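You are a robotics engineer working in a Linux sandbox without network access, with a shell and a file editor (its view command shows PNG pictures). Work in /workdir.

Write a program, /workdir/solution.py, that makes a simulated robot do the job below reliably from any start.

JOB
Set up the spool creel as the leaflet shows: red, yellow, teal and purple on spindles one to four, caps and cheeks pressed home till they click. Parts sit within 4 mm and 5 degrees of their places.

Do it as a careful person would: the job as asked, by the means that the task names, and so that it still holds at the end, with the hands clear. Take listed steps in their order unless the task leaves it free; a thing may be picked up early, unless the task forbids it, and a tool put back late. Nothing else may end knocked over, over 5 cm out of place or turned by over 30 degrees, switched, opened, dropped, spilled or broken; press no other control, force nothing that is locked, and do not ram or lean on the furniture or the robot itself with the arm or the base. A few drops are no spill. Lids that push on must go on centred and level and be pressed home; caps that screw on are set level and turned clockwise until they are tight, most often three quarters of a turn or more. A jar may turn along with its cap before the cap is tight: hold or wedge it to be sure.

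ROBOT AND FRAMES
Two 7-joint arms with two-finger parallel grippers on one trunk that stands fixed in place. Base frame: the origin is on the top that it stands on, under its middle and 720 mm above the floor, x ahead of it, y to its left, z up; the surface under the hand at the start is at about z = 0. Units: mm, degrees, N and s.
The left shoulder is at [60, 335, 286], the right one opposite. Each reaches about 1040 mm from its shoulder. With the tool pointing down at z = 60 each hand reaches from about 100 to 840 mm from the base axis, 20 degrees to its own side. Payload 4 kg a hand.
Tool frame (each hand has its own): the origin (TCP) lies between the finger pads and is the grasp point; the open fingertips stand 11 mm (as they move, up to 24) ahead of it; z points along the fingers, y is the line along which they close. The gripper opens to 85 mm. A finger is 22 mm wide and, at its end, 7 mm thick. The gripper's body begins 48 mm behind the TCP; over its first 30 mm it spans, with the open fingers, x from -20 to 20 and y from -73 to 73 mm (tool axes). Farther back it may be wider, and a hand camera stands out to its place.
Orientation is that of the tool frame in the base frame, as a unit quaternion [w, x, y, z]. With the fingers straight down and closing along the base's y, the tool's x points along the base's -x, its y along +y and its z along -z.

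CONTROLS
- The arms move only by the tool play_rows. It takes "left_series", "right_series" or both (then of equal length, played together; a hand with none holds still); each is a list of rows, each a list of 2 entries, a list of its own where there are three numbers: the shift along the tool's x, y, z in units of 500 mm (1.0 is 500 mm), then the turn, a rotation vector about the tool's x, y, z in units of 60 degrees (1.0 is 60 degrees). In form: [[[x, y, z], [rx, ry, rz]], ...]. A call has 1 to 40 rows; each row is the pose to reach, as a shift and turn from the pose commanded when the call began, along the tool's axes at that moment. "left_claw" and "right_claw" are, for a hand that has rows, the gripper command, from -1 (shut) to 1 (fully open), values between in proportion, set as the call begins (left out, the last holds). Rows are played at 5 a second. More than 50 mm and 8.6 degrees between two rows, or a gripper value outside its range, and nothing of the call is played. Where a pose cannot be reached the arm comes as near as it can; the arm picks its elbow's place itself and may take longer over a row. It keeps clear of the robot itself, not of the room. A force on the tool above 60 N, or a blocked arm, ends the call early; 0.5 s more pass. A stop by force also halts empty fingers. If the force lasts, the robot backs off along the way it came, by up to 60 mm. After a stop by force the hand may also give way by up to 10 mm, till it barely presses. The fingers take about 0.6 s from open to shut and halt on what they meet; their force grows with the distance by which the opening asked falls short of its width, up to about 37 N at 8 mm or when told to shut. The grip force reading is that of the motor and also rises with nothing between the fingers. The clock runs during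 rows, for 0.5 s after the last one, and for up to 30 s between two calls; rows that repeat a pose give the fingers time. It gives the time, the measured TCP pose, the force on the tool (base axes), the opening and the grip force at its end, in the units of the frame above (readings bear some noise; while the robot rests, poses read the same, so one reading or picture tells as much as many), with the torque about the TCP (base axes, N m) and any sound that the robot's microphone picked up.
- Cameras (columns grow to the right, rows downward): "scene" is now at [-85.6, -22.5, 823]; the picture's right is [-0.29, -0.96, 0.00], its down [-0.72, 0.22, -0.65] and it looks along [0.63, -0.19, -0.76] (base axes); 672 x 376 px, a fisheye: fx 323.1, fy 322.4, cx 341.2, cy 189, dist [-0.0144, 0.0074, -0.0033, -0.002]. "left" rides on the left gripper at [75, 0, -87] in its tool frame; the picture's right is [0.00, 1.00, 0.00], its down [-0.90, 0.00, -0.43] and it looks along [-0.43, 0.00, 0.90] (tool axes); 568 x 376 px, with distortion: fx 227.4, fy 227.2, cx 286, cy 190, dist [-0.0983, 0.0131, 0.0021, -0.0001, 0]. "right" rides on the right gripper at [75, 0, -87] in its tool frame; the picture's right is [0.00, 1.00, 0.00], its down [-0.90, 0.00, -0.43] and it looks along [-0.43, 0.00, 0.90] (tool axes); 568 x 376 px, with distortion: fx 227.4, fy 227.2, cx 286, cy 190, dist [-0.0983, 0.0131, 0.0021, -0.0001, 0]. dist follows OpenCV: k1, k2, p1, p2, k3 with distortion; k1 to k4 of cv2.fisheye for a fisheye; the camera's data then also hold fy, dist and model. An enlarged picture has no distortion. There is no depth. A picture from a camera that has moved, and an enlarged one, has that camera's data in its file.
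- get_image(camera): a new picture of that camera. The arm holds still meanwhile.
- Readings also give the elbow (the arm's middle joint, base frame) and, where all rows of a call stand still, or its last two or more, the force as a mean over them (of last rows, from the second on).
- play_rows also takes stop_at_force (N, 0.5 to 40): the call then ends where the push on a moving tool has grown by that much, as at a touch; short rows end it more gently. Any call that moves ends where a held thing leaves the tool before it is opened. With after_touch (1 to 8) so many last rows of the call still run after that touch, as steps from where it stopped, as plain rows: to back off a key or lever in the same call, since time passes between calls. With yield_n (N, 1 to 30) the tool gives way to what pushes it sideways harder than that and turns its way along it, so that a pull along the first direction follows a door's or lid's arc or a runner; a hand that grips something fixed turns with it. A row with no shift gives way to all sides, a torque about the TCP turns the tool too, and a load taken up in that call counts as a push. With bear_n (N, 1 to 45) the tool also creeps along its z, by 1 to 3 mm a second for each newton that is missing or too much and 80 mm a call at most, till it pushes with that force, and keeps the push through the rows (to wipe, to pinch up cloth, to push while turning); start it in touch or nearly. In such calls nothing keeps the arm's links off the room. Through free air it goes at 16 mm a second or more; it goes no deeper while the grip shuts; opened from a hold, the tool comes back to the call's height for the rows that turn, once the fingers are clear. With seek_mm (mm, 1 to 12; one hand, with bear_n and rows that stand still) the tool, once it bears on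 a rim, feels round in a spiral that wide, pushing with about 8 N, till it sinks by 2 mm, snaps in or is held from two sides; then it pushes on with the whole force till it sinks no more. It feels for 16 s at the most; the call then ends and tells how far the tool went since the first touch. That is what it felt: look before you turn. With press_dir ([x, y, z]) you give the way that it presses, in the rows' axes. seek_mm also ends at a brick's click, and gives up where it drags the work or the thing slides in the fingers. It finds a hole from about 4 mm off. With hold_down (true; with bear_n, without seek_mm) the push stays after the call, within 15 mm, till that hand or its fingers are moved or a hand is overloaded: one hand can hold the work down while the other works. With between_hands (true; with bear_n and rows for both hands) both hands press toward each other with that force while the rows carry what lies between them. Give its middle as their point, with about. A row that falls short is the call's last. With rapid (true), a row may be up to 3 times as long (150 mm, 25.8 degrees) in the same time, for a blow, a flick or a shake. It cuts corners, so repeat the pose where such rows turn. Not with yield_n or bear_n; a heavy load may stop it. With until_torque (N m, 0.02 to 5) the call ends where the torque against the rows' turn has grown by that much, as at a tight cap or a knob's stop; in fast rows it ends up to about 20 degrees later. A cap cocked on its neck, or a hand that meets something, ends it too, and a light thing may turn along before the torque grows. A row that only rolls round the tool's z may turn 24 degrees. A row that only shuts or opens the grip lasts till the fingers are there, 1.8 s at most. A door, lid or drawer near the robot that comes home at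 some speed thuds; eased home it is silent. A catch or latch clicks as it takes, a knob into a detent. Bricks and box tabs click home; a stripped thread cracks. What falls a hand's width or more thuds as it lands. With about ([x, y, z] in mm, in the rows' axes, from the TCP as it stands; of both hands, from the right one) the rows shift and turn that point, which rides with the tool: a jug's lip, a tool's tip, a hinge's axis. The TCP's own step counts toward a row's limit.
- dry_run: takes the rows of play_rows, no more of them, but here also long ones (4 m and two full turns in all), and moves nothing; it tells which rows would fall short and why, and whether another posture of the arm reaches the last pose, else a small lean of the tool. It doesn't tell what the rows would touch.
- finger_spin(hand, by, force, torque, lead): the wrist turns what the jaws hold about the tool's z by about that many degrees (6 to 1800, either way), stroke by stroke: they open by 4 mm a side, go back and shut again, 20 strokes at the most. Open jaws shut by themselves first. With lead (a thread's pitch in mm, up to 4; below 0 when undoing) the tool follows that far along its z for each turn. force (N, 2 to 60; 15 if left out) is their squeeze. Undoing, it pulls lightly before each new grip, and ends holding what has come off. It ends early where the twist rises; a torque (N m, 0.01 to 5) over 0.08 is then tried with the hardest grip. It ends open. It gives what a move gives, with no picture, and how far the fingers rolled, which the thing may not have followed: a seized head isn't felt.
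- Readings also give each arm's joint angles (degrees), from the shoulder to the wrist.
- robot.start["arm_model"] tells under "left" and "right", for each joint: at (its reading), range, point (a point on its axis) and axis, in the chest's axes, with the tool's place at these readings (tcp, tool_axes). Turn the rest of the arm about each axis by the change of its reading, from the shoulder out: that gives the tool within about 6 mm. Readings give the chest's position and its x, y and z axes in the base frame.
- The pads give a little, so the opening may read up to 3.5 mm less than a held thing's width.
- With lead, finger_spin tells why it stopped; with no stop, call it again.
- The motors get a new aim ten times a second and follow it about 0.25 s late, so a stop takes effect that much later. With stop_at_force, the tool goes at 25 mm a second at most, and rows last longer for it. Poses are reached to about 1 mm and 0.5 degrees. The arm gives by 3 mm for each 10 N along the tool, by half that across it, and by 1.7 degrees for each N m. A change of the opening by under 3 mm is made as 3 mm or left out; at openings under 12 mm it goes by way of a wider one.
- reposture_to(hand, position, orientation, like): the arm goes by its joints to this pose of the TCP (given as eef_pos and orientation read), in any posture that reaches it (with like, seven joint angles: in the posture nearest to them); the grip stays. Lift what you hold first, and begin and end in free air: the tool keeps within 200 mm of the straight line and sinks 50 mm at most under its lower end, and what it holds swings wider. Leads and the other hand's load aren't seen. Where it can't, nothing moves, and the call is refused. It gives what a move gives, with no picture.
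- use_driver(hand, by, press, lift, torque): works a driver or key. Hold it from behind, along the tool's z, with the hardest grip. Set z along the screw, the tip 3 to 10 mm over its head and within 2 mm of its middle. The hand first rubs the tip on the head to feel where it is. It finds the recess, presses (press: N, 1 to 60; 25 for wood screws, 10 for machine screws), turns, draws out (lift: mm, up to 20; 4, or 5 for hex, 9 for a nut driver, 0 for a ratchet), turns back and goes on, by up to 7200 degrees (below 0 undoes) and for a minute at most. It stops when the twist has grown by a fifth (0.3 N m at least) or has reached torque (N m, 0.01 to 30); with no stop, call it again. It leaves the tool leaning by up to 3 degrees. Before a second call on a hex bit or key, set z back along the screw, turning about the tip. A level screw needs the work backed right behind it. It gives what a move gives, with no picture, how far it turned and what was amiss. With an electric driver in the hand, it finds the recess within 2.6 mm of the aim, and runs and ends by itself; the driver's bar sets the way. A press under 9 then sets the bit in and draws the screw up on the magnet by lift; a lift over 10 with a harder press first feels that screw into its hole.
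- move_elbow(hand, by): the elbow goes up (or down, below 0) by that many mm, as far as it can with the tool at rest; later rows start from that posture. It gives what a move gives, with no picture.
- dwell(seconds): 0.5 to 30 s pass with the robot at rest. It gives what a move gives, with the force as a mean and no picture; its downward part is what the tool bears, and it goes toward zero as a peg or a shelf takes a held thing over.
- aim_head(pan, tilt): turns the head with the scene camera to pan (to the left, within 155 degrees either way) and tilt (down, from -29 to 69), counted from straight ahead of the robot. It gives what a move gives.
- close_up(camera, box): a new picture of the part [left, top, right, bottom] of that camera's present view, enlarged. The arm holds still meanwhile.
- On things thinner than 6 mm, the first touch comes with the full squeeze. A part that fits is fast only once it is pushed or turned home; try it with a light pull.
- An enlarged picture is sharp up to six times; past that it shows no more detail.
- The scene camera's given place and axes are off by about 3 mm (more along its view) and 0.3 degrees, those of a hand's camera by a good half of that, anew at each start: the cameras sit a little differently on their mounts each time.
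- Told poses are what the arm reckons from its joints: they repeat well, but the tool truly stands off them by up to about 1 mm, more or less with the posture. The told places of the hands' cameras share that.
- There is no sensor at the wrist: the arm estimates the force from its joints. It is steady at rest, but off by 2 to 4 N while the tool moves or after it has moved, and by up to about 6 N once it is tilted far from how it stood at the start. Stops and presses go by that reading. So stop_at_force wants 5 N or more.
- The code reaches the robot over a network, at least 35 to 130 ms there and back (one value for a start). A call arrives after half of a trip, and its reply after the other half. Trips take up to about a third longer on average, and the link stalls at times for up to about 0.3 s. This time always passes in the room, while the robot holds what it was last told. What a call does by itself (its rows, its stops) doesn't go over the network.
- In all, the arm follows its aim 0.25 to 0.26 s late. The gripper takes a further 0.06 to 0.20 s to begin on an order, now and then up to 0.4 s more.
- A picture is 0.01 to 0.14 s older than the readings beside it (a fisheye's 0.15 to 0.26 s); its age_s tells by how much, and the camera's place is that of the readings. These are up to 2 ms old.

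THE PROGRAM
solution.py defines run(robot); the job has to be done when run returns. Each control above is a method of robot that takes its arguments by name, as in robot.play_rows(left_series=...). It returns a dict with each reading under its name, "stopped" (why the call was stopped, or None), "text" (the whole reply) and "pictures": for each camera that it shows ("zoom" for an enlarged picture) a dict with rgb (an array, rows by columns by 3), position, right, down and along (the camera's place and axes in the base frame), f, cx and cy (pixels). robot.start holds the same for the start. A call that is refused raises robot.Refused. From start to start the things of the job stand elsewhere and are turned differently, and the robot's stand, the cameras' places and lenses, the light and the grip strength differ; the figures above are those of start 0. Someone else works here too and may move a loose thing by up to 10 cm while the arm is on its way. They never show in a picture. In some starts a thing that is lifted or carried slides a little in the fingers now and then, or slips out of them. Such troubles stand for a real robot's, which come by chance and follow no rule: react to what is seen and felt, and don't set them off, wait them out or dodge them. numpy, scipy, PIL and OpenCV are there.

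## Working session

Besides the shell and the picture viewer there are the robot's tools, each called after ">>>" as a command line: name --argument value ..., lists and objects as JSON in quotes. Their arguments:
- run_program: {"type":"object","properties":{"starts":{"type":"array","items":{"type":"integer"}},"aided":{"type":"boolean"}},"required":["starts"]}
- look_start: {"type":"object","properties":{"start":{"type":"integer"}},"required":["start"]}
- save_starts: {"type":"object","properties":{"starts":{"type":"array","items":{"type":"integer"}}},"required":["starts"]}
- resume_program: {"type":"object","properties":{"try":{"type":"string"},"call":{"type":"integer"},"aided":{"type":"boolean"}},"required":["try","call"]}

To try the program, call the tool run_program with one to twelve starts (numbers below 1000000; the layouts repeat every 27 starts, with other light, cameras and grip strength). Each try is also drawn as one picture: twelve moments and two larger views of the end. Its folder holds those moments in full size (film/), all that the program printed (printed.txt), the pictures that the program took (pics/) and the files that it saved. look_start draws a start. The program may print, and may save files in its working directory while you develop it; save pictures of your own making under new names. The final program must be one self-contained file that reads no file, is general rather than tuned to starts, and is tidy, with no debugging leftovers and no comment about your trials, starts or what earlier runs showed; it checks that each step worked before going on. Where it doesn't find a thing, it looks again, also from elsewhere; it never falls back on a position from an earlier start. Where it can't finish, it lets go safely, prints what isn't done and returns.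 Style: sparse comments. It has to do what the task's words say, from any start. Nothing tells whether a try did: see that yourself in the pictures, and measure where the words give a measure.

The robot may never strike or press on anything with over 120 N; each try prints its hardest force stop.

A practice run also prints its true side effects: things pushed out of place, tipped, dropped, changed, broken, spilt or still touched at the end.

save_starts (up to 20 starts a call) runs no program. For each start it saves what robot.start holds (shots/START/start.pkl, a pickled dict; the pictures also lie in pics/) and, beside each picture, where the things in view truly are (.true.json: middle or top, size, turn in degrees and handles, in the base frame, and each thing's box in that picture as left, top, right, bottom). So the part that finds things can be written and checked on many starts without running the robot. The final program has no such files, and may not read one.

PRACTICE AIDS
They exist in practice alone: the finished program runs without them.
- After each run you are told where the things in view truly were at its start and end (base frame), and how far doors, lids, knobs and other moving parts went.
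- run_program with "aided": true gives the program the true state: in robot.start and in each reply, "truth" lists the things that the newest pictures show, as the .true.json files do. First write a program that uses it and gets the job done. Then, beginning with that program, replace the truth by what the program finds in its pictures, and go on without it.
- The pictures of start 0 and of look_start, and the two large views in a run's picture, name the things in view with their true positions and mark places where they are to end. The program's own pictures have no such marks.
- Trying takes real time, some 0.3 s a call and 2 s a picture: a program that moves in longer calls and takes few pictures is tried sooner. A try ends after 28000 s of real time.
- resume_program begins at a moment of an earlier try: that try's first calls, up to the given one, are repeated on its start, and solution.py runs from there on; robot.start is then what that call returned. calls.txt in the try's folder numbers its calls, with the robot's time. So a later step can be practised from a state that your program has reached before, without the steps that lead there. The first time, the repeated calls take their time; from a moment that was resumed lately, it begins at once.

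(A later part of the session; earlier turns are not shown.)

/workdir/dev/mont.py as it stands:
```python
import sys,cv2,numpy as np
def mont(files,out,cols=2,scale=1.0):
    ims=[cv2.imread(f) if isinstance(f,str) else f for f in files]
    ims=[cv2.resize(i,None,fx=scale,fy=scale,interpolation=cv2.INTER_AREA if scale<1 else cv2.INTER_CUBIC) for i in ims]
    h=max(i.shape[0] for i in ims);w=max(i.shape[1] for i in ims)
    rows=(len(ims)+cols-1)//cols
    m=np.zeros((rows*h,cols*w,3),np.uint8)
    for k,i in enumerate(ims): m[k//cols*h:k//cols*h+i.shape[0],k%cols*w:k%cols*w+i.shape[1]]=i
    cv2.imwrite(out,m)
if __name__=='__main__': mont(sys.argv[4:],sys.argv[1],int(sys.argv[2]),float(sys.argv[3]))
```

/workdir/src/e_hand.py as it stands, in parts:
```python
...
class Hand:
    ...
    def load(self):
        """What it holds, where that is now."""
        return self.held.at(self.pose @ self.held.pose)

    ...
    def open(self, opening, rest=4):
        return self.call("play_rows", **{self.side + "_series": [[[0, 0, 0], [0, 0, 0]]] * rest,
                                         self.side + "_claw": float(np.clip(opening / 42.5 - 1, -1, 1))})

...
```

```bash
cd /workdir; cat src/f_bench.py src/g_plan.py
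```

```text
# ---------------------------------------------------------------- how each kind of part is handled

@dataclasses.dataclass
class Kind:
    solid: Solid
    width: float            # across the fingers
    grip: float             # height of the grip's middle
    lowest: float           # how low the fingers reach
    tilts: tuple            # of the tool, the best first
    turns: np.ndarray       # that leave the part the same
    entry: float            # height over its seat at which it meets the spindle, slot or notch
    spare: float = 14.0     # opening beyond its width on the way down to it
    slack: float = 8.0      # and on letting go
    let_go: float = 0.0     # height over its seat at which it is let go
    clicks: bool = False

    def grasp(self, tilt):
        """The tool's pose in the part's frame."""
        cos, sin = np.cos(np.radians(tilt)), abs(np.sin(np.radians(tilt)))
        back = fingertip(self.width) + (self.lowest + 11 * sin - self.grip) / cos
        return shift(z=self.grip) @ pointing_down(0, tilt) @ shift(z=-back)


ANY_WAY = np.array([turn(z=yaw) for yaw in range(0, 360, 15)])
TWO_WAYS = ANY_WAY[::12]
ROLLED = np.concatenate([TWO_WAYS @ turn(x=roll) for roll in (0, -6, 6, -12, 12, -20, 20)])
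KINDS = {
    "washer": Kind(WASHER, 38, 2.5, -6, (32, 26, 42), ANY_WAY, TIP - DECK, spare=12, let_go=7.5),
    "spool": Kind(SPOOL, 51.7, 55, 39, (0, 12, -12, 25, 38), ANY_WAY, TIP - DECK - 5, slack=7),
    "cap": Kind(CAP, 21, 10, 3, (0, 12, -12, 25, 38), ANY_WAY, TIP - DECK - 75, clicks=True),
    "cheek": Kind(CHEEK, 12, 45, 28, (0, 12, -12, 25, 38), TWO_WAYS, 14, clicks=True),
    "reed": Kind(REED, 6, 54, 44, (25, 15, 35, 0), TWO_WAYS, 47),
    "bar": Kind(BAR, 10, 0, -6, (25, 15, 35, 0), ROLLED, 22, slack=5),
}
YARNS = ("red", "yellow", "teal", "purple")
BAR_SEAT = 41.3
STEPS = [*[("washer", shift(x, y, DECK)) for x, y in SPINDLES],
         *[(yarn + " spool", shift(x, y, DECK + 5)) for yarn, (x, y) in zip(YARNS, SPINDLES)],
         *[("cap", shift(x, y, DECK + 75)) for x, y in SPINDLES],
         *[("cheek", shift(x, y, DECK) @ turn(z=90)) for x, y in SLOTS],
         ("reed", shift(0, -40, DECK + 12)),
         *[("bar", shift(0, -40 + y, DECK + BAR_SEAT)) for y in (21, -21)]]
IN_RACK = [*[("cheek", shift(x, y, 19.5)) for x, y in CHEEK_PLACES], ("reed", shift(0, -85, 16)),
           *[("bar", shift(0, y, 21)) for y in (25.5, -29.5)]]
FIXTURES = {"leaflet": LEAFLET, "base": BASE, "rack": RACK, "board": BOARD}
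TABLE = (-60, 740), (-800, 800)
FLAT = 1e-3


def kind_of(name):
    return KINDS[name.split()[-1]]


def new_part(name, pose):
    return Thing(kind_of(name).solid, pose, name)


class Bench:
    """What stands on the table, as last seen."""

    def __init__(self, hands):
        self.hands = hands
        self.posts = [Thing(POST, shift(*hand.arm.shoulder[:2])) for hand in hands]
        self.mast = Thing(MAST_FOOT, np.eye(4))
        self.room = [Thing(Solid(Piece(3000, 3000, (-500, 0))), np.eye(4)),
                     rod(np.array([0, 0, 90]), np.array([-100, 0, 800]), 25),
                     rod(np.array([-100, -30, 800]), np.array([-100, 30, 800]), 70)]
        self.fixtures, self.scores = {}, {}
        self.spots = grid((0, 680), (-760, 760), 40.0).reshape(-1, 3)
        self.unseen = np.ones(len(self.spots), bool)
        self.loose, self.racked, self.placed = [], [], []

    @property
    def base(self):
        return self.fixtures["base"]

    def assembled(self):
        return [part.at(self.base.pose @ part.pose) for part in self.placed]

    def things(self, *without):
        everything = [*self.fixtures.values(), *self.loose, *self.racked, self.mast, *self.posts]
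        return [t for t in everything if t not in without] + self.assembled()

    def obstacles(self, *without):
        """The same with the room; the base comes piece by piece, so that each spindle counts by itself."""
        base = self.fixtures.get("base")
        bits = [Thing(Solid(p), base.pose) for p in BASE.pieces if not p.cut] if base else []
        return self.things(base, *without) + bits + self.room

    def level_at(self, point, name):
        """The height of what a part at this place would rest on."""
        level = 0.0
        for fixture, top in (("board", 8), ("rack", 6), ("base", DECK)):
            if fixture in self.fixtures:
                spot = apply(inv(self.fixtures[fixture].pose), point)
                if FIXTURES[fixture].pieces[0].distance(spot * [1, 1, 0] + UP) < 0:
                    level = top
                if (fixture, name) == ("board", "washer") and np.linalg.norm(spot[:2] - PEGS, axis=1).min() < 16:
                    level = 16
        return level

    def find_fixtures(self, views):
        for name, solid in FIXTURES.items():
            if self.scores.get(name, 0) < 1.8 * PATTERNS[name].least:
                area = ((350, 740), (-500, 500)) if name == "leaflet" else TABLE
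                for score, pose in PATTERNS[name].search(views, *area)[:1]:
                    if score > self.scores.get(name, 0):
                        self.fixtures[name], self.scores[name] = Thing(solid, pose, name), score
                        if name == "rack":
                            self.racked = [new_part(part, pose @ place) for part, place in IN_RACK]

    def find_walls(self, views):
        x, y = self.fixtures["leaflet"].middle[:2]
        far = PATTERNS["far wall"].search(views, (x + 90, x + 230), (y + 480, y + 480))[0][1][0, 3]
        side = PATTERNS["side wall"].search(views, (500, 500), (-900, -400))[0][1][1, 3]
        self.spots = self.spots[(self.spots[:, 0] < far - 40) & (self.spots[:, 1] > side + 40)]
        self.unseen = np.ones(len(self.spots), bool)
        self.room += [Thing(Solid(Piece((far - 10, 3000), 3000, 3000)), np.eye(4)),
                      Thing(Solid(Piece(3000, (-3000, side + 3), 3000)), np.eye(4))]

    def yarn_of(self, views, pose):
        """The colour of the spool at this pose, if its side shows."""
        angles = np.radians(np.arange(0, 360, 10))
        side = apply(pose, [(25 * np.cos(a), 25 * np.sin(a), z) for a in angles for z in range(12, 62, 8)])
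        shares = np.zeros(len(YARNS))
        for view in views:
            seen = side[view.sees(side, [Thing(SPOOL, pose)])]
            if len(seen) > 5:
                shares = np.maximum(shares, [view.likeness(yarn, seen[None]).mean() for yarn in YARNS])
        return YARNS[shares.argmax()] if shares.max() > 0.2 else None

    def take_stock(self, views, x=TABLE[0], y=TABLE[1]):
        """Brings the list of loose parts up to date with what these views show of that area."""
        screens = self.things(*self.loose, *self.racked) + [part.boxed(10) for part in self.racked]
        screens += [link for hand in self.hands for link in hand.links()[:2]]

        def shows(part, screens, margin):
            top = apply(part.pose, [[a, b, 1.2] for a, b in ((0.6, 0), (-0.6, 0), (0, 0.6), (0, -0.6))] * part.solid.high)
            return np.any([view.sees(top, screens, margin) for view in views], 0).mean()

        found = []
        for name in ("spool", "washer", "cap"):
            for score, pose in PATTERNS[name].search(views, x, y, 16 if name == "washer" else 0):
                level = self.level_at(pose[:3, 3], name)
                middle = apply(pose, [0, 0, PATTERNS[name].marks[0][1]])
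                middle = views[0].on_level(views[0].project(middle), middle[2] - pose[2, 3] + level)
                part = new_part(name, shift(*middle[:2], level))
                if name == "spool":
                    yarn = self.yarn_of(views, part.pose)
                    known = [p.name for p in self.loose if p.solid is SPOOL and apart(p.pose, part.pose) < 15]
                    part.name = f"{yarn} spool" if yarn else known[0] if known and score > 0.5 else None
                if part.name and shows(part, screens + found, 0) > 0.6:
                    part.pose, share = fit(views, part, (6, 6, 0.3, FLAT, FLAT, FLAT), screens + found)
                    if share > 0.62:
                        found.append(part)
                        self.scores[part] = score * share
        for old in self.loose:
            inside = x[0] + 15 < old.middle[0] < x[1] - 15 and y[0] + 15 < old.middle[1] < y[1] - 15
            again = any(p.solid is old.solid and apart(p.pose, old.pose) < 22 for p in found)
            if not again and not (inside and shows(old, screens + found, 20) == 1):
                found.append(old)
        self.loose = found
        within = np.all((self.spots[:, :2] > (x[0], y[0])) & (self.spots[:, :2] < (x[1], y[1])), axis=1)
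        self.unseen &= ~(within & np.any([view.sees(self.spots + 10 * UP, screens + found, 10) for view in views], 0))


# ---------------------------------------------------------------- choosing postures and ways

PARKED = np.array([0, -25, 0, 50, 0, 55, 90.0])
CARRY = 138.0


def crowding(gaps, ample, least):
    """A cost that grows as the gaps shrink, and is infinite where one is too small."""
    return np.where(gaps.min(-1) < least, np.inf, (np.clip(1 - gaps / ample, 0, None) ** 2).sum(-1) * 8)


def upward(lows, rise):
    """Tracks: for each pose, those on the way straight up from it."""
    return np.stack([shift(z=rise * t) @ lows for t in (0, 0.08, 0.2, 0.35, 0.55, 0.75, 1)], 1)


def aside(poses):
    """The tool moved so that its camera sees what was under the load."""
    across = unit(poses[..., :3, 1] * [1, 1, 0])
    moved = poses.copy()
    moved[..., :3, 3] += 40 * np.cross(across, UP) + 22 * across
    return moved


class Planner:
    def __init__(self, bench):
        self.bench = bench
        self.shunned = []

    def around(self, hand):
        """What the links of this hand's arm have to keep clear of."""
        own = self.bench.posts[self.bench.hands.index(hand)]
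        return self.bench.obstacles(own, *self.bench.loose, *self.bench.racked)

    def stances(self, hand, tracks, cost):
        """The best posture at the end of each track of tool poses, with its cost."""
        best, postures = np.full(len(tracks), np.inf), np.zeros((len(tracks), 7))
        things = self.around(hand) + [link for h in self.bench.hands if h is not hand for link in h.links(PARKED)]
        for third in range(-75, 76, 15):
            joints, room = hand.arm.inverse(tracks.reshape(-1, 4, 4), third)
            joints, room = joints.reshape(len(tracks), -1, 7), room.reshape(len(tracks), -1).min(1)
            here = cost + crowding(room[:, None], 40, 5) + (third / 45) ** 2 + (np.ptp(joints, axis=1).max(1) / 40) ** 2
            for side, posture in self.shunned:
                here += 6 * (side == hand.side) * np.exp(-(np.abs(joints[:, -1] - posture).max(1) / 25) ** 2)
            live = np.flatnonzero(here < best)
            if len(live):
                balls = hand.arm.link_balls(joints[live][:, [0, -1]].reshape(-1, 7)).reshape(len(live), -1, 4)
                here = here[live] + crowding(clearance(balls, things, 70), 70, 12)
                better = live[here < best[live]]
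                best[better], postures[better] = here[here < best[live]], joints[better, -1]
        return best, postures

    def room_for(self, tracks, gap, *without):
        """The cost of how near the hand comes to things along each track."""
        gaps = clearance(place_balls(tracks, hand_balls(round(gap))), self.bench.obstacles(*without), 18)
        return crowding(gaps, 18, 0.5) + (tracks[:, 0, 2, 1] / 0.2) ** 2

    def placings(self, kind, seat, grasp):
        """The ways to set a part down: its poses, the tool's tracks and their costs."""
        seats = seat @ kind.turns
        tracks = upward(shift(z=kind.let_go) @ seats @ grasp, CARRY - seat[2, 3] - kind.solid.low[2] - kind.let_go)
        tracks = np.concatenate([tracks, aside(tracks[:, -1:])], 1)
        return seats, tracks, self.room_for(tracks, kind.width + kind.slack)

    def pick(self, part, seat):
        """The hand, its posture over the part, the part's turn and the grasp that suit both the part and its seat."""
        kind, options = kind_of(part.name), []
        for tilt in kind.tilts:
            liking = ((tilt - kind.tilts[0]) / 14) ** 2
            if options and liking > min(o[0] for o in options):
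                continue
            grasp = kind.grasp(tilt)
            ups = upward(part.pose @ kind.turns @ grasp, CARRY - part.pose[2, 3] - kind.solid.low[2])
            up_cost = self.room_for(ups, kind.width + kind.spare, part)
            _, downs, down_cost = self.placings(kind, seat, grasp)
            for hand in self.bench.hands:
                (a, starts), (b, ends) = self.stances(hand, ups, up_cost), self.stances(hand, downs, down_cost)
                total = (a + np.abs(starts - hand.joints).max(1) / 200)[:, None] + b + liking
                total += np.abs(starts[:, None] - ends).max(2) / 120
                i = total.min(1).argmin()
                options.append((total.min(), hand, starts[i], kind.turns[i], grasp))
        best = min(options, key=lambda o: o[0])
        if not np.isfinite(best[0]):
            raise Hiccup(f"no grasp suits the {part.name}")
        return best[1:]

    def place(self, hand, seat):
        """The posture beside the seat, and the part's pose in it."""
        seats, tracks, cost = self.placings(kind_of(hand.held.name), seat, inv(hand.held.pose))
        cost, postures = self.stances(hand, tracks, cost)
        cost += np.abs(postures - hand.joints).max(1) / 120
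        if not np.isfinite(cost.min()):
            raise Hiccup(f"the {hand.held.name} can't be set down as it is held")
        return postures[cost.argmin()], seats[cost.argmin()]

    def vantage(self, hand, point, distance, seen_from=()):
        """A posture from which the hand's camera sees the point, and from another side than before."""
        back = shift(*-(LENS + distance * unit(np.array([-0.25, 0, 1]))))
        poses = np.concatenate([shift(*point) @ ANY_WAY @ pointing_down(0, tilt) @ back for tilt in (-15, 0, 15, 35)])
        cost = crowding(clearance(place_balls(poses, hand.balls()), self.bench.obstacles(), 60), 60, 25)
        cost += 6 * (1 + poses[:, 2, 2])
        for T in seen_from:
            cost += 5 * np.maximum(0, poses[:, :3, 1] @ T[:3, 1]) ** 2
        cost, postures = self.stances(hand, poses[:, None], cost)
        cost += np.abs(postures - hand.joints).max(1) / 120
        return cost.min(), postures[cost.argmin()]

    def is_free(self, hand, way):
        """Whether the arm may swing through these postures; near their ends it may be as close to things as it is there."""
        joints = np.concatenate([np.linspace(a, b, int(np.abs(b - a).max() / 3) + 2) for a, b in zip(way, way[1:])])
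        poses = hand.arm.forward(joints)[0]
        other = [link for h in self.bench.hands if h is not hand for link in h.links()]
        low = Thing(Solid(Piece(3000, 3000, (-500, 75))), np.eye(4))
        gone = np.r_[0, np.cumsum(np.abs(np.diff(joints, axis=0)).max(1))][:, None]
        for balls, things in ((place_balls(poses, hand.balls()), self.bench.obstacles() + other + [low]),
                              (hand.arm.link_balls(joints), self.around(hand) + other)):
            gaps = clearance(balls, things, 25)
            need = np.minimum(np.minimum(gaps[0] + 0.3 * gone, gaps[-1] + 0.3 * (gone[-1] - gone)) - 3, 18)
            if np.any(gaps < need):
                return False
        return True

    def ways(self, hand, goal):
        """Lists of postures that lead to the goal, the plainest first."""
        start = hand.joints
        yield [start, goal]

        def lifted(joints, by):
            higher, room = hand.arm.inverse(shift(z=by) @ hand.arm.forward(joints[None])[0], joints[2])
            return higher[0] if room[0] > 2 else joints

        for by in (40, 100, 200, 300):
            yield [start, lifted((start + goal) / 2, by), goal]
            yield [start, lifted(start, by), lifted(goal, by), goal]
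        random = np.random.default_rng(0)
        for k in range(150):
            a, b = lifted(start, random.uniform(0, 300)), lifted(goal, random.uniform(0, 300))
            middle = lifted(a + (b - a) * random.uniform(size=7), 100) + random.normal(size=7) * (5 + k / 8)
            yield [start, a, np.clip(middle, *(hand.arm.limits + [5, -5]).T), b, goal]

    def travel(self, hand, goal):
        if np.abs(hand.joints - goal).max() < 1:
            return
        way = next((way for way in self.ways(hand, goal) if self.is_free(hand, way)), None)
        if way is None:
            raise Hiccup("the arm finds no free way")
        for a, b in zip(way, way[1:]):
            if np.abs(b - a).max() > 0.5:
                hand.swing(a, b)

    def go(self, hand, goal):
        """Takes this arm to a posture, with the other one out of its way."""
        for other in self.bench.hands:
            if other is not hand and np.abs(other.joints - PARKED).max() > 8:
                self.travel(other, PARKED)
        self.travel(hand, goal)
```

```bash
cd /workdir; cat src/h_job.py; cat dev/log.py dev/lib.py
```

```text
# ---------------------------------------------------------------- the job

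class Changed(Hiccup):
    """Things are not where the plan took them to be."""


class Job:
    def __init__(self, robot):
        reading = dict(robot.start)
        self.robot, self.hands = robot, [Hand(robot, side, reading) for side in ("left", "right")]
        self.bench = Bench(self.hands)
        self.planner = Planner(self.bench)

    # ------------------------------------------------------------ looking

    def overview(self):
        """Three enlarged pictures of the head's camera that cover the table."""
        eye = self.robot.get_image(camera="scene")["pictures"]["scene"]
        K = np.array([[eye["f"], 0, eye["cx"]], [0, eye["fy"], eye["cy"]], [0, 0, 1]])
        axes, views = np.array([eye[k] for k in ("right", "down", "along")]), []
        for y in (-480, 0, 480):
            points = (grid((-40, 720), (y - 380, y + 380), 380.0).reshape(1, -1, 3) - eye["position"]) @ axes.T
            pixels = cv2.fisheye.projectPoints(points, np.zeros(3), np.zeros(3), K, np.array(eye["dist"], float))[0][0]
            box = np.clip([pixels.min(0), pixels.max(0)], 0, eye["rgb"].shape[1::-1]).astype(int).ravel().tolist()
            views.append(View(self.robot.close_up(camera="scene", box=box)["pictures"]["zoom"]))
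        return views

    def survey(self):
        for hand in self.hands:
            hand.swing(hand.joints, PARKED)
        self.hands[0].call("aim_head", pan=0, tilt=69)
        views = self.overview()
        self.bench.find_fixtures(views)
        self.bench.find_walls(views)
        self.bench.take_stock(views)
        self.search(lambda: len(self.bench.fixtures) == len(FIXTURES))

    def look_at(self, point, distance, hands=None, seen_from=()):
        """Brings the camera of the better placed hand over the point."""
        (cost, posture), hand = min(((self.planner.vantage(h, point, distance, seen_from), h) for h in hands or self.hands),
                                    key=lambda option: option[0][0])
        if not np.isfinite(cost):
            raise Hiccup("no camera gets a view of that place")
        self.planner.go(hand, posture)
        return hand

    def search(self, found, near=None):
        """Looks over what hasn't been seen of the table, until found() holds."""
        bench = self.bench
        while not found() and bench.unseen.any():
            spots = bench.spots[bench.unseen]
            crowd = np.linalg.norm(spots[:, None] - spots, axis=2) < 150
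            worth = np.minimum(crowd.sum(1), 20) / (200 + np.linalg.norm(spots - (bench.base.middle if near is None else near), axis=1))
            point = spots[crowd[worth.argmax()]].mean(0)
            bench.unseen[np.flatnonzero(bench.unseen)[crowd[worth.argmax()]]] = False
            try:
                hand = self.look_at(point, 400)
            except Hiccup:
                continue
            bench.find_fixtures([hand.look()])
            self.scan(hand, point, 200)

    def scan(self, hand, point, reach):
        x, y = about(point[0], reach), about(point[1], reach)
        self.bench.take_stock([hand.look(grid(x, y, reach).reshape(-1, 3))], x, y)

    def screens(self, hand, *without):
        return self.bench.things(*without) + ([hand.load] if hand.held else [])

    def find_again(self, hand, name, spread):
        """Fits a fixture to a picture, starting from where it was and from where its colours are."""
        thing = self.bench.fixtures[name]
        view = hand.look(thing.corners(), 40)
        others = self.screens(hand, thing)
        pose, share = fit([view], thing, spread, others)
        if share < 0.8:
            view = hand.look()
            for _, guess in PATTERNS[name].search([view], about(thing.middle[0], 130), about(thing.middle[1], 130)):
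                other = fit([view], thing.at(guess), (8, 8, 1, 0.2, 0.2, 3), others)
                if other[1] > share + 0.1:
                    pose, share = other
        if share < 0.45:
            raise Hiccup(f"the {name} doesn't show clearly")
        return fit([view], thing.at(pose), (1, 1, 2, 0.4, 0.4, 0.4), others)[0]

    def calibrate(self, hand):
        """Finds how the camera sits on its mount, from views of the base from four sides."""
        base, tools, seen = self.bench.base, [], []
        for _ in range(4):
            self.look_at(base.middle, 290, [hand], tools)
            tools.append(hand.pose)
            seen.append(self.find_again(hand, "base", (6, 6, 2, 0.3, 0.3, 2)))
            base.pose = shift(*seen[-1][:2, 3]) @ turn(z=yaw_of(seen[-1]))

        def misfit(x):
            X, B = pose_of(x[:6]), shift(*x[6:9]) @ turn(z=x[9]) @ shift(z=50)
            errors = [numbers(inv(B) @ W @ X @ inv(W) @ S @ shift(z=50)) / np.repeat([0.5, 0.1], 3) for W, S in zip(tools, seen)]
            return np.r_[np.ravel(errors), x[:6] / np.repeat([2, 0.25], 3), x[8] / 0.7]

        best = least_squares(misfit, np.r_[np.zeros(6), base.pose[:3, 3], yaw_of(base.pose)])
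        if np.abs(best.fun).max() > 4:
            raise Changed("the views of the base disagree")
        hand.correction, hand.calibrated = pose_of(best.x[:6]), True
        base.pose = shift(*best.x[6:9]) @ turn(z=best.x[9])

    def study_rack(self):
        rack = self.bench.fixtures["rack"]
        hand = self.look_at(rack.middle, 330)
        before, rack.pose = rack.pose, self.find_again(hand, "rack", (7, 7, 1, 0.2, 0.2, 3))
        for part in self.bench.racked:
            part.pose = rack.pose @ inv(before) @ part.pose
        rack.name = "studied rack"

    # ------------------------------------------------------------ fetching

    def candidates(self, name):
        return [part for part in self.bench.racked + self.bench.loose if part.name == name]

    def next_part(self, name):
        """The part of that name that is surest and lies most freely."""
        bench = self.bench
        if not kind_of(name).turns is ANY_WAY and bench.fixtures["rack"].name == "rack":
            self.study_rack()
        self.search(lambda: self.candidates(name))
        if not self.candidates(name):
            bench.unseen[:] = True
            raise Hiccup(f"no {name} is to be seen")
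        return max(self.candidates(name), key=lambda part: round(bench.scores.get(part, 1), 1))

    def sight(self, hand, part):
        """Looks at the part from above and returns it as it now stands."""
        if part in self.bench.racked:
            return part
        self.scan(hand, part.middle, 130)
        there = [p for p in self.candidates(part.name) if apart(p.pose, part.pose) < 22]
        if not there:
            raise Changed(f"the {part.name} is not where it was")
        return there[0]

    def fetch(self, part, seat):
        kind = kind_of(part.name)
        hand, posture, spin, grasp = self.planner.pick(part, seat)
        if not hand.calibrated:
            self.calibrate(hand)
        self.planner.go(hand, posture)
        self.tried = hand.side, posture
        hand.open(kind.width + kind.spare, rest=1)
        rise = CARRY - part.pose[2, 3] - kind.solid.low[2]
        part = self.sight(hand, part)
        spread = (3, 3, 1, FLAT, FLAT, FLAT) if kind.turns is ANY_WAY else (2, 1.5, 1, 1.5, 0.5, 1)
        for height in (kind.solid.high[2] - kind.lowest + 12, 0):
            pose, share = fit([hand.look(part.corners(), 10)], part, spread, self.screens(hand, part))
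            if share < 0.55:
                raise Hiccup(f"the {part.name} doesn't show clearly")
            part.pose = pose
            tool = part.pose @ spin @ grasp
            if not np.isfinite(self.planner.room_for(upward(tool[None], rise), kind.width + kind.spare, part)[0]):
                raise Changed(f"there is no room for the fingers at the {part.name}")
            if height:
                hand.move(shift(z=hand.pose[2, 3] - tool[2, 3]) @ tool, shift(z=height) @ tool, rest=2)
        hand.move(shift(z=hand.pose[2, 3] - tool[2, 3]) @ tool, tool, stop_at_force=9)
        if apart(hand.pose, tool) > 2.5:
            raise Hiccup(f"the fingers met something on the way to the {part.name}")
        hand.open(kind.width - 10, rest=2)
        if abs(hand.gap - kind.width + 1) > 4:
            raise Hiccup(f"the fingers did not shut on the {part.name}")
        held = inv(hand.pose) @ part.pose @ spin
        held[1, 3] = 0
        hand.held = part.at(held)
        for parts in (self.bench.loose, self.bench.racked):
            parts[:] = [p for p in parts if p is not part]
        for height, guard in ((25, {"stop_at_force": 20}), (rise, {})):
            reply = hand.move(shift(z=height) @ tool, **guard)
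            if reply["stopped"]:
                raise Hiccup(reply["stopped"])
        return hand

    # ------------------------------------------------------------ setting down

    def check_load(self, hand):
        """Measures how the part sits in the fingers."""
        load, kind = hand.load, kind_of(hand.held.name)
        view = hand.look(load.corners(), 8)
        twist = FLAT if kind.turns is ANY_WAY else 0.4
        pose, share = fit([view], load, (2.5, 0.4, 2.5, 0.4, 3, twist))
        if share < 0.5:
            raise Hiccup(f"the {load.name} doesn't show in the fingers")
        hand.held = load.at(inv(hand.pose) @ pose)

    def aim(self, hand, seat):
        """Brings the load beside its seat and measures both. Returns the pose that the load has to reach."""
        base = self.bench.base
        for _ in range(4):
            posture, goal = self.planner.place(hand, base.pose @ seat)
            planned, goal = goal @ inv(hand.held.pose), inv(base.pose) @ goal
            self.planner.go(hand, posture)
            self.tried = hand.side, posture
            self.check_load(hand)
            pose = self.find_again(hand, "base", (4, 4, 1, 0.2, 0.2, 1))
            base.pose = shift(*pose[:3, 3]) @ turn(z=yaw_of(pose))
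            if np.all(np.abs(numbers(inv(planned) @ base.pose @ goal @ inv(hand.held.pose))) < 8):
                break
        kind = kind_of(hand.held.name)
        if kind.entry == KINDS["reed"].entry or kind.turns is ROLLED:
            return base.pose @ goal
        mouth = apply(base.pose @ seat, [(x, y, kind.entry - d) for x in (-22, 22) for y in (-22, 22) for d in (0, 20)])
        local = fit([hand.look(mouth)], base, (0.5, 0.5, 0.2, FLAT, FLAT, FLAT), self.screens(hand, base))[0]
        return local @ goal

    def insert(self, hand, goal):
        kind = kind_of(hand.held.name)

        def tool(height):
            return shift(z=height) @ goal @ inv(hand.held.pose)

        def height():
            return hand.load.pose[2, 3] - goal[2, 3]

        down = (-UP @ tool(0)[:3, :3]).tolist()
        hand.move(tool(height()), tool(kind.entry + 8))
        hand.settle(tool(kind.entry + 5))
        hand.move(tool(kind.let_go or -3), stop_at_force=8)
        if height() > kind.entry - 5:
            hand.move(hand.pose, rest=5, bear_n=10, seek_mm=4, press_dir=down)
            if height() > kind.entry - 5:
                raise Hiccup(f"the {hand.held.name} doesn't find its way in")
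        if kind.clicks:
            for force in (20, 35, 45):
                if hand.move(hand.pose, rest=6, bear_n=force, press_dir=down).get("sound"):
                    break

    def let_go(self, hand):
        kind = kind_of(hand.held.name)
        hand.open(kind.width + kind.slack, rest=3)
        hand.held = None
        self.rise(hand)

    def rise(self, hand):
        low = place_balls(hand.pose, hand.balls())
        by = CARRY - (low[:, 2] - low[:, 3]).min()
        if by > 2:
            hand.move(shift(z=by) @ hand.pose)

    def verify(self, hand, name, seat):
        part = new_part(name, self.bench.base.pose @ seat)
        twist = FLAT if kind_of(name).turns is ANY_WAY else 1
        pose, share = fit([hand.look(part.corners(), 15)], part, (1.5, 1.5, 3, 2, 2, twist), self.screens(hand))
        return share

    def recover(self):
        for hand in self.hands:
            if hand.held and hand.gap < kind_of(hand.held.name).width - 5:
                hand.held = None
                self.bench.unseen[:] = True
            if hand.pose[2, 3] < 400:
                self.rise(hand)
                self.scan(hand, hand.pose[:3, 3] * [1, 1, 0], 200)

    def step(self, name, seat):
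        for _ in range(5):
            try:
                hand = next((h for h in self.hands if h.held), None) or self.fetch(self.next_part(name), self.bench.base.pose @ seat)
                goal = self.aim(hand, seat)
                self.insert(hand, goal)
                self.let_go(hand)
                self.verify(hand, name, seat)
                self.bench.placed.append(new_part(name, seat))
                return True
            except Hiccup:
                self.recover()
        return False


def run(robot):
    job = Job(robot)
    job.survey()
    for name, seat in STEPS:
        if not job.step(name, seat):
            print("not done", name)
            return


# ---- development logging
import pickle, time, os, traceback, sys
np.set_printoptions(precision=2, suppress=True, linewidth=220)
_LOG = open('log.txt', 'w'); _T = {'t': 0, 'n': 0, 'fit': 0, 'truth': []}
os.makedirs('fits', exist_ok=True)
def log(*a): print('%6.1f #%d' % (_T['t'], _T['n']), *a, file=_LOG, flush=True)
class Spy:
    def __init__(s, r): s.r = r; s.start = r.start; s.Refused = r.Refused
    def __getattr__(s, name):
        f = getattr(s.r, name)
        def g(**k):
            try: r = f(**k)
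            except s.r.Refused as e:
                log('REFUSED', name, e); raise
            _T['n'] += 1; _T['t'] = r.get('time_s', _T['t'])
            if r.get('truth'): _T['truth'] = r['truth']
            if name in ('play_rows', 'reposture_to'):
                side = k.get('hand') or ('left' if 'left_series' in k else 'right')
                opts = {a: (np.round(b, 2).tolist()) for a, b in k.items() if a not in ('hand', 'position', 'orientation', 'like') and 'series' not in a}
                extra = {a: b for a, b in r.items() if b and not a.startswith(('left', 'right', 'chest', 'head')) and a not in ('text', 'time_s', 'pictures', 'truth')}
                lines = [l for l in r['text'].split('\n') if not l.startswith(('left', 'right', 'chest', 'head', 'time_s', 'truth'))]
                log('  ', name[:4], side[0], sys._getframe(2).f_back.f_code.co_name, len(k.get(side + '_series', ())), opts, np.array(r[side + '_eef_pos']), 'q', np.round(r[side + '_joint angles']).astype(int), 'F', np.round(r[side + '_ft_force'], 1), 'gap', r[side + '_finger_gap'], r[side + '_grasp_force'], extra or '', ' | '.join(lines)[:400])
            return r
        return g
_fit = fit
def _overlay(view, thing, others):
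    im = (255 * (view.rgb[..., ::-1] / 255.) ** .7).astype('u1').copy()
    Pp, tn, out = thing.solid.outline(apply(inv(thing.pose), view.eye))
    seen = view.sees(apply(thing.pose, Pp + .35 * out), [thing, *others])
    for u in view.project(apply(thing.pose, Pp[seen])): cv2.circle(im, (int(round(u[0] * 16)), int(round(u[1] * 16))), 12, (255, 255, 0), -1, cv2.LINE_AA, 4)
    return im
def _spec(t):
    for n, v in list(globals().items()):
        if v is t.solid: return n, t.pose, t.name
    return [(p.middle, p.half, p.axis, p.cut, p.drawn) for p in t.solid.pieces], t.pose, t.name
def fit(views, thing, spread, others=()):
    pose, share = _fit(views, thing, spread, others)
    who = sys._getframe(1).f_code.co_name
    if who != 'take_stock':
        _T['fit'] += 1; k = _T['fit']
        tr = _T['truth']; tr = tr.get('things', tr) if isinstance(tr, dict) else tr
        mid = thing.at(pose).middle; c = [t for t in tr if all(w in t['name'] for w in thing.name.split())]
        e = min([mid - t['centre'] for t in c], key=np.linalg.norm) if c else ''
        log('  fit', k, who, thing.name, 'share %.2f' % share, 'moved', numbers(inv(thing.pose) @ pose), 'at', pose[:3, 3], '%.1f' % yaw_of(pose), 'err', e)
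        cv2.imwrite('fits/%03d.jpg' % k, _overlay(views[-1], thing.at(pose), others), [1, 88])
        pickle.dump(dict(views=[dict(rgb=cv2.imencode('.jpg', v.rgb, [1, 97])[1], axes=v.axes, eye=v.eye, f=v.f, centre=v.centre, size=v.size, screens=[_spec(t) for t in v.screens]) for v in views], thing=_spec(thing), spread=spread, others=[_spec(t) for t in others]), open('fits/%03d.pkl' % k, 'wb'))
    return pose, share
def _wrap(cls, name, after=None):
    f = getattr(cls, name)
    def g(self, *a, **k):
        t0 = time.process_time()
        if not after: log(name.upper(), *[x if isinstance(x, str) else getattr(x, 'name', getattr(x, 'side', '')) for x in a])
        try: r = f(self, *a, **k)
        except Hiccup as e:
            if not hasattr(e, 'told'): log('!!', name, type(e).__name__, e); e.told = 1
            raise
        if after: log(name, '%.1fs' % (time.process_time() - t0), after(self, r, *a))
        return r
    setattr(cls, name, g)
for _n in ('step', 'fetch', 'aim', 'calibrate', 'insert', 'study_rack', 'recover', 'verify', 'inspect', 'press'):
    if hasattr(Job, _n): _wrap(Job, _n)
_wrap(Bench, 'take_stock', lambda b, r, *a: ' '.join('%s%.2f@%d,%d,%d' % (p.name[:3], b.scores.get(p, 0), *p.pose[:3, 3]) for p in b.loose))
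_wrap(Planner, 'pick', lambda p, r, *a: (r[0].side, r[1].round().tolist(), 'spin', round(yaw_of(r[2])), 'tilt', round(180 - lean_of(r[3]))))
_wrap(Job, 'calibrate', lambda j, r, h: numbers(h.correction))
_run = run
def run(robot):
    try: _run(Spy(robot))
    except Exception:
        log(traceback.format_exc()); print(traceback.format_exc()[-600:])
    print('sim %.0f s, %d calls, cpu %.0f' % (_T['t'], _T['n'], time.process_time()))
import glob,pickle,os,sys,json,time
import numpy as np
np.set_printoptions(precision=2,suppress=True,linewidth=170)
for _f in sorted(glob.glob('/workdir/src/?_*.py')): exec(compile(open(_f).read(),_f,'exec'))
from mont import mont
def P(n,d): return pickle.load(open(f'/workdir/runs/{d}/{n}.pkl','rb'))
def draw(view,things,others=(),gamma=0.7,scale=1):
    im=(255*(view.rgb[...,::-1]/255.)**gamma).astype('u1').copy()
    im=cv2.resize(im,None,fx=scale,fy=scale,interpolation=cv2.INTER_CUBIC)
    for t in things:
        Pp,tn,out=t.solid.outline(apply(inv(t.pose),view.eye))
        seen=view.sees(apply(t.pose,Pp+.35*out),[*things,*others])
        for u in view.project(apply(t.pose,Pp[seen])):
            u=(u+.5)*scale-.5
            cv2.circle(im,(int(round(u[0]*16)),int(round(u[1]*16))),14,(255,255,0),-1,cv2.LINE_AA,4)
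    return im
def show(T): return np.r_[T[:3,3],rotvec(T)]
def V(n,d):
    v=View.__new__(View); v.__dict__.update(P(n,d))
    if d=='008_start0': v.centre=v.centre-.5
    if hasattr(v,'tool'): v.screens=[Thing(fingers(round(v.gap)),v.tool)]
    return v
def bundle(make,dims,free,groups,T0,prior=(1.5,1.5,1.5,.2,.2,.2),others=(),iters=6,first=(2,2,2,.3,.3,.7)):
    """fit dims and one pose per group of views"""
    dims=dict(dims); T0s=T0 if isinstance(T0,list) else [T0]*len(groups)
    poses=[fit(g,Thing(make(**dims),T),first,others)[0].pose for g,T in zip(groups,T0s)]
    n=len(free); prior=np.array(prior)
    for it in range(iters):
        S=make(**dims); A=np.eye(n+6*len(groups))*1e-1; b=np.zeros(len(A)); res=[]
        for gi,g in enumerate(groups):
            sl=slice(n+6*gi,n+6*gi+6); A[sl,sl]+=np.diag(prior**-2.); b[sl]-=show(inv(T0s[gi])@poses[gi])/prior**2
            for v in g:
                t=Trace(v,Thing(S,poses[gi]),others,np.array([1,1,1,0,0,0.]))
                if len(t.pixels)<4: continue
                off,w=t.nearest_edges(np.zeros(6),[1,.8,.6,.4,.3,.3,.3,.3][it]); w=w/(0.5**2+(0.15*t.scale)**2)
                Pp=t.P; own=np.argmin([np.abs(p.distance(Pp))+np.abs(np.sort(np.abs(np.abs(Pp-p.middle)-p.half),1)[:,1] if p.axis is None else 0)+(0 if p.drawn else 9) for p in S.pieces],0)
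                J=np.zeros((len(Pp),len(A))); J[:,sl]=t.slope
                for k,name in enumerate(free):
                    S2=make(**{**dims,name:dims[name]+.1})
                    m=np.array([p.middle for p in S.pieces])[own];h=np.array([p.half for p in S.pieces])[own]
                    m2=np.array([p.middle for p in S2.pieces])[own];h2=np.array([p.half for p in S2.pieces])[own]
                    J[:,k]=((v.project(apply(poses[gi],m2+(Pp-m)/h*h2))-t.pixels)*t.normals).sum(1)*10
                A+=J.T@(J*w[:,None]); b+=J.T@(off*w); res.append(np.sqrt(np.sum(w*(off/t.scale)**2)/w.sum()))
        x=np.linalg.solve(A,b)
        for k,name in enumerate(free): dims[name]+=x[k]
        poses=[T@shift(*x[n+6*i:n+6*i+3])@turn(*x[n+6*i+3:n+6*i+6]) for i,T in enumerate(poses)]
    sd=np.sqrt(np.diag(np.linalg.inv(A)))
    print({k:'%.2f+-%.2f'%(dims[k],sd[i]) for i,k in enumerate(free)},'rms',np.array(res))
    for T in poses: print('  ',show(T))
    return make(**dims),poses
def truth(s):
    out=[]
    for f in sorted(glob.glob(f'/workdir/shots/{s}/pics/*.true.json')):
        for t in json.load(open(f))['things']:
            if not any(o['name']==t['name'] and o['centre']==t['centre'] for o in out): out.append(t)
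    return out
SURV=(0,1,3,7,11,12,13,14,16,17,18,19)
def unspec(s):
    sol,pose,name=s
    if isinstance(sol,str): sol=globals()[sol]
    else: sol=Solid(*[Piece(*zip(m-h,m+h),axis=a,cut=c,drawn=d) for m,h,a,c,d in sol])
    return Thing(sol,pose,name)
def F(run,k):
    d=pickle.load(open(f'/workdir/runs/{run}/fits/{k:03d}.pkl','rb')); vs=[]
    for x in d['views']:
        v=View.__new__(View); v.__dict__.update(x); v.rgb=cv2.imdecode(x['rgb'],1); v.screens=[unspec(s) for s in x['screens']]; vs.append(v)
    return vs,unspec(d['thing']),d['spread'],[unspec(s) for s in d['others']]
```

View /workdir/start0/pics/000_scene.png

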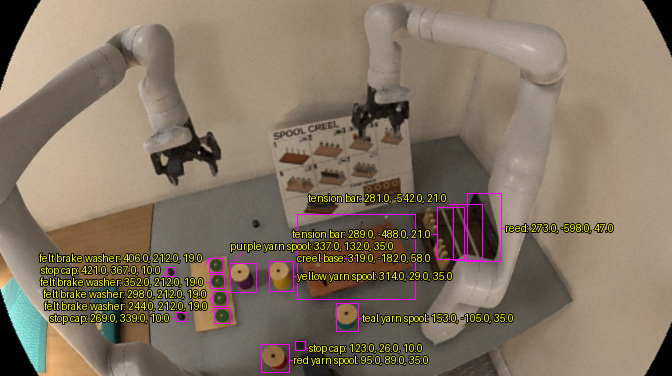

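```bash
cd /workdir; ls runs/011_start3 runs/011_start3/film | head -60; tail -40 runs/011_start3/log.txt | cut -c1-330; ls pics shots | head -40
```

```text
runs/011_start3:
calls.txt
film
film.png
fits
log.txt
pics
printed.txt
solution.py

runs/011_start3/film:
00_0s.png
01_19s.png
02_65s.png
03_92s.png
04_123s.png
05_154s.png
06_223s.png
07_280s.png
08_351s.png
09_438s.png
10_602s.png
11_698s.png
 673.0 #384   fit 118 fetch reed share 0.94 moved [ 0.1  -0.57 -1.06  0.08  0.13 -0.17] at [ 296.41 -346.05   15.46] 13.7 err [-0.45 -1.05 -0.84]
 675.4 #385    play r fetch 4 {'stop_at_force': 9} [ 301.  -345.2   86.1] q [  36   32   49  129  -24   46 -136] F [-2.6  0.9  1. ] gap 20.1 0.1  
 676.8 #386    play r fetch 2 {'right_claw': -1.0} [ 301.  -345.1   86.1] q [  36   32   49  129  -24   46 -136] F [-2.6  1.2  1.1] gap 5.9 25.9  
 678.5 #387    play r fetch 3 {'stop_at_force': 20} [ 300.7 -345.5  109.9] q [  39   28   52  128  -20   50 -139] F [-1.2  0.1 -1.9] gap 5.9 26.1  
 680.3 #388    play r fetch 6 {} [ 301.1 -345.5  207.7] q [  50   15   61  120   -7   67 -152] F [-1.3  0.7 -1. ] gap 5.9 25.8  
 680.3 #388 AIM right 
 682.5 #389    repo r swing 0 {} [ 399.8 -126.5  229.6] q [  65   30   44   91   -9   78 -150] F [-1.8 -0.1  1.6] gap 5.9 25.7  
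 684.6 #390    repo r swing 0 {} [274.8 142.6 203.4] q [  82   45   28   63  -12   89 -147] F [-0.9  1.2  0.2] gap 5.9 25.6  
 684.6 #391   fit 119 check_load reed share 1.00 moved [-1.05  0.08 -1.64 -0.07  0.67 -0.25] at [275.22 136.93 131.12] 90.2 err [ 0.09 -1.61 -3.18]
 684.6 #392   fit 120 find_again base share 0.95 moved [ 1.17  0.78 -0.6   0.02 -0.06  0.49] at [336.94  92.33  -0.48] -89.2 err [-1.08 -1.61 -0.68]
 684.6 #392   fit 121 find_again base share 0.95 moved [ 0.06  0.04 -0.34  0.12 -0.13  0.01] at [336.98  92.27  -0.83] -89.2 err [-1.16 -1.54 -1.03]
 684.6 #392 INSERT right 
 687.4 #393    play r insert 7 {} [296.8  96.  162.8] q [  80   42   28   77  -11   77 -142] F [0.6 1.6 1.6] gap 5.9 26.1  
 688.5 #394    play r settle 3 {} [296.9  96.  159.6] q [  80   43   28   77  -11   76 -142] F [-1.9  4.   0.3] gap 5.9 26.4  
 691.7 #395    play r insert 4 {'stop_at_force': 8} [296.7  97.  107.5] q [  80   47   28   80  -13   70 -142] F [-1.7  1.7  2.5] gap 5.9 26.1 {'stopped': "stopped in row 4 (right hand): the force on the tool changed by as much as was asked; the commanded pose now lies on the row's line, as far along as the tool got", 'stopped i
 693.0 #396    play r let_go 3 {'right_claw': -0.67} [296.7  97.  107.4] q [  80   47   28   80  -13   70 -142] F [-2.2  1.5  2. ] gap 13.9 0.0  
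 694.4 #397    play r rise 4 {} [297.1  97.5 164.9] q [  81   43   30   76  -11   78 -142] F [-1.8  2.8 -0.6] gap 13.9 0.0  
 694.4 #397 VERIFY right reed 
 694.4 #398   fit 122 verify reed share 0.99 moved [ 0.37 -0.62 -2.75 -0.55 -0.54 -0.1 ] at [296.37  91.36  32.42] -89.3 err [-1.34 -2.35 -5.88]
 694.4 #398 STEP bar 
 694.4 #398 FETCH bar 
 694.4 #398 !! pick Hiccup no grasp suits the bar
 694.4 #398 RECOVER
 694.4 #399 take_stock 0.5s yel0.51@384,130,24 pur0.43@386,-11,24 tea0.44@383,58,24 cap0.28@259,211,0 cap0.47@265,114,0
 694.4 #399 FETCH bar 
 694.4 #399 !! pick Hiccup no grasp suits the bar
 694.4 #399 RECOVER
 694.4 #400 take_stock 0.5s yel0.56@384,131,24 pur0.44@386,-11,24 tea0.41@383,58,24 cap0.28@259,211,0 cap0.47@265,114,0
 694.4 #400 FETCH bar 
 694.4 #400 !! pick Hiccup no grasp suits the bar
 694.4 #400 RECOVER
 694.4 #401 take_stock 0.5s yel0.56@384,130,24 pur0.43@386,-11,24 tea0.45@383,58,24 cap0.28@259,211,0 cap0.47@265,114,0
 694.4 #401 FETCH bar 
 694.4 #401 !! pick Hiccup no grasp suits the bar
 694.4 #401 RECOVER
 694.4 #402 take_stock 0.4s yel0.49@384,130,24 pur0.44@386,-11,24 tea0.43@383,58,24 cap0.28@259,211,0 cap0.47@265,114,0
 694.4 #402 FETCH bar 
 694.4 #402 !! pick Hiccup no grasp suits the bar
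 694.4 #402 RECOVER
 694.4 #403 take_stock 0.5s yel0.52@386,133,24 pur0.43@386,-11,24 tea0.44@383,58,24 cap0.28@259,211,0 cap0.47@265,114,0
pics:
a.png
b.png
m1.png

shots:
0
1
10
11
12
13
14
15
16
17
18
19
2
3
4
5
6
7
8
9
```

```bash
cd /workdir; ls runs/002_start1 runs/002_start1/pics runs/003_start0/pics | head -70; python3 -c "
import json
d=json.load(open('shots/0/pics/000_scene.true.json'))
for t in d['things']: print(t)
print([k for k in d])
"
```

```text
runs/002_start1:
pics

runs/002_start1/pics:
000_left.json
000_left.png
000_right.json
000_right.png
000_scene.json
000_scene.png

runs/003_start0/pics:
000_left.json
000_left.png
000_right.json
000_right.png
000_scene.json
000_scene.png
001_zoom.json
001_zoom.png
002_zoom.json
002_zoom.png
003_zoom.json
003_zoom.png
004_zoom.json
004_zoom.png
005_zoom.json
005_zoom.png
006_zoom.json
006_zoom.png
007_zoom.json
007_zoom.png
008_zoom.json
008_zoom.png
009_zoom.json
009_zoom.png
010_zoom.json
010_zoom.png
{'name': 'creel base', 'centre': [319.0, -182.0, 58.0], 'size': [290.0, 160.0, 116.0], 'yaw': -89.0, 'tilt': 0, 'foot_top_z': [0.0, 116.0], 'box': [297, 214, 415, 299]}
{'name': 'felt brake washer', 'centre': [244.0, 212.0, 19.0], 'size': [38.0, 38.0, 5.0], 'yaw': -90.0, 'tilt': 0, 'foot_top_z': [16.0, 21.0], 'box': [214, 308, 230, 323]}
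{'name': 'red yarn spool', 'centre': [95.0, 89.0, 35.0], 'size': [51.0, 48.0, 70.0], 'yaw': -173.0, 'tilt': 0, 'foot_top_z': [0.0, 70.0], 'box': [261, 344, 289, 372]}
{'name': 'felt brake washer', 'centre': [298.0, 212.0, 19.0], 'size': [38.0, 38.0, 5.0], 'yaw': -90.0, 'tilt': 0, 'foot_top_z': [16.0, 21.0], 'box': [213, 291, 227, 306]}
{'name': 'yellow yarn spool', 'centre': [314.0, 29.0, 35.0], 'size': [51.0, 48.0, 70.0], 'yaw': -17.0, 'tilt': 0, 'foot_top_z': [0.0, 70.0], 'box': [269, 261, 293, 291]}
{'name': 'felt brake washer', 'centre': [352.0, 212.0, 19.0], 'size': [38.0, 38.0, 5.0], 'yaw': -90.0, 'tilt': 0, 'foot_top_z': [16.0, 21.0], 'box': [210, 274, 224, 288]}
{'name': 'teal yarn spool', 'centre': [153.0, -105.0, 35.0], 'size': [51.0, 48.0, 70.0], 'yaw': 117.0, 'tilt': 0, 'foot_top_z': [0.0, 70.0], 'box': [336, 303, 358, 331]}
{'name': 'felt brake washer', 'centre': [406.0, 212.0, 19.0], 'size': [38.0, 38.0, 5.0], 'yaw': -90.0, 'tilt': 0, 'foot_top_z': [16.0, 21.0], 'box': [209, 258, 223, 272]}
{'name': 'purple yarn spool', 'centre': [337.0, 132.0, 35.0], 'size': [51.0, 48.0, 70.0], 'yaw': 86.0, 'tilt': 0, 'foot_top_z': [0.0, 70.0], 'box': [230, 263, 256, 292]}
{'name': 'tension bar', 'centre': [289.0, -488.0, 21.0], 'size': [17.0, 17.0, 231.0], 'yaw': -99.0, 'tilt': 90, 'foot_top_z': [11.0, 31.0], 'box': [437, 207, 464, 259]}
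{'name': 'tension bar', 'centre': [281.0, -542.0, 21.0], 'size': [17.0, 17.0, 231.0], 'yaw': -99.0, 'tilt': 90, 'foot_top_z': [11.0, 31.0], 'box': [453, 204, 482, 260]}
{'name': 'reed', 'centre': [273.0, -598.0, 47.0], 'size': [227.0, 15.0, 62.0], 'yaw': -9.0, 'tilt': 0, 'foot_top_z': [16.0, 78.0], 'box': [467, 193, 501, 261]}
{'name': 'stop cap', 'centre': [421.0, 367.0, 10.0], 'size': [21.0, 21.0, 20.0], 'yaw': -92.0, 'tilt': 0, 'foot_top_z': [0.0, 20.0], 'box': [167, 267, 175, 276]}
{'name': 'stop cap', 'centre': [123.0, 26.0, 10.0], 'size': [21.0, 21.0, 20.0], 'yaw': 32.0, 'tilt': 0, 'foot_top_z': [0.0, 20.0], 'box': [295, 341, 305, 350]}
{'name': 'stop cap', 'centre': [526.0, 73.0, 10.0], 'size': [21.0, 21.0, 20.0], 'yaw': 118.0, 'tilt': 0, 'foot_top_z': [0.0, 20.0]}
{'name': 'stop cap', 'centre': [269.0, 339.0, 10.0], 'size': [21.0, 21.0, 20.0], 'yaw': -72.0, 'tilt': 0, 'foot_top_z': [0.0, 20.0], 'box': [176, 312, 186, 321]}
['time_s', 'things']
```

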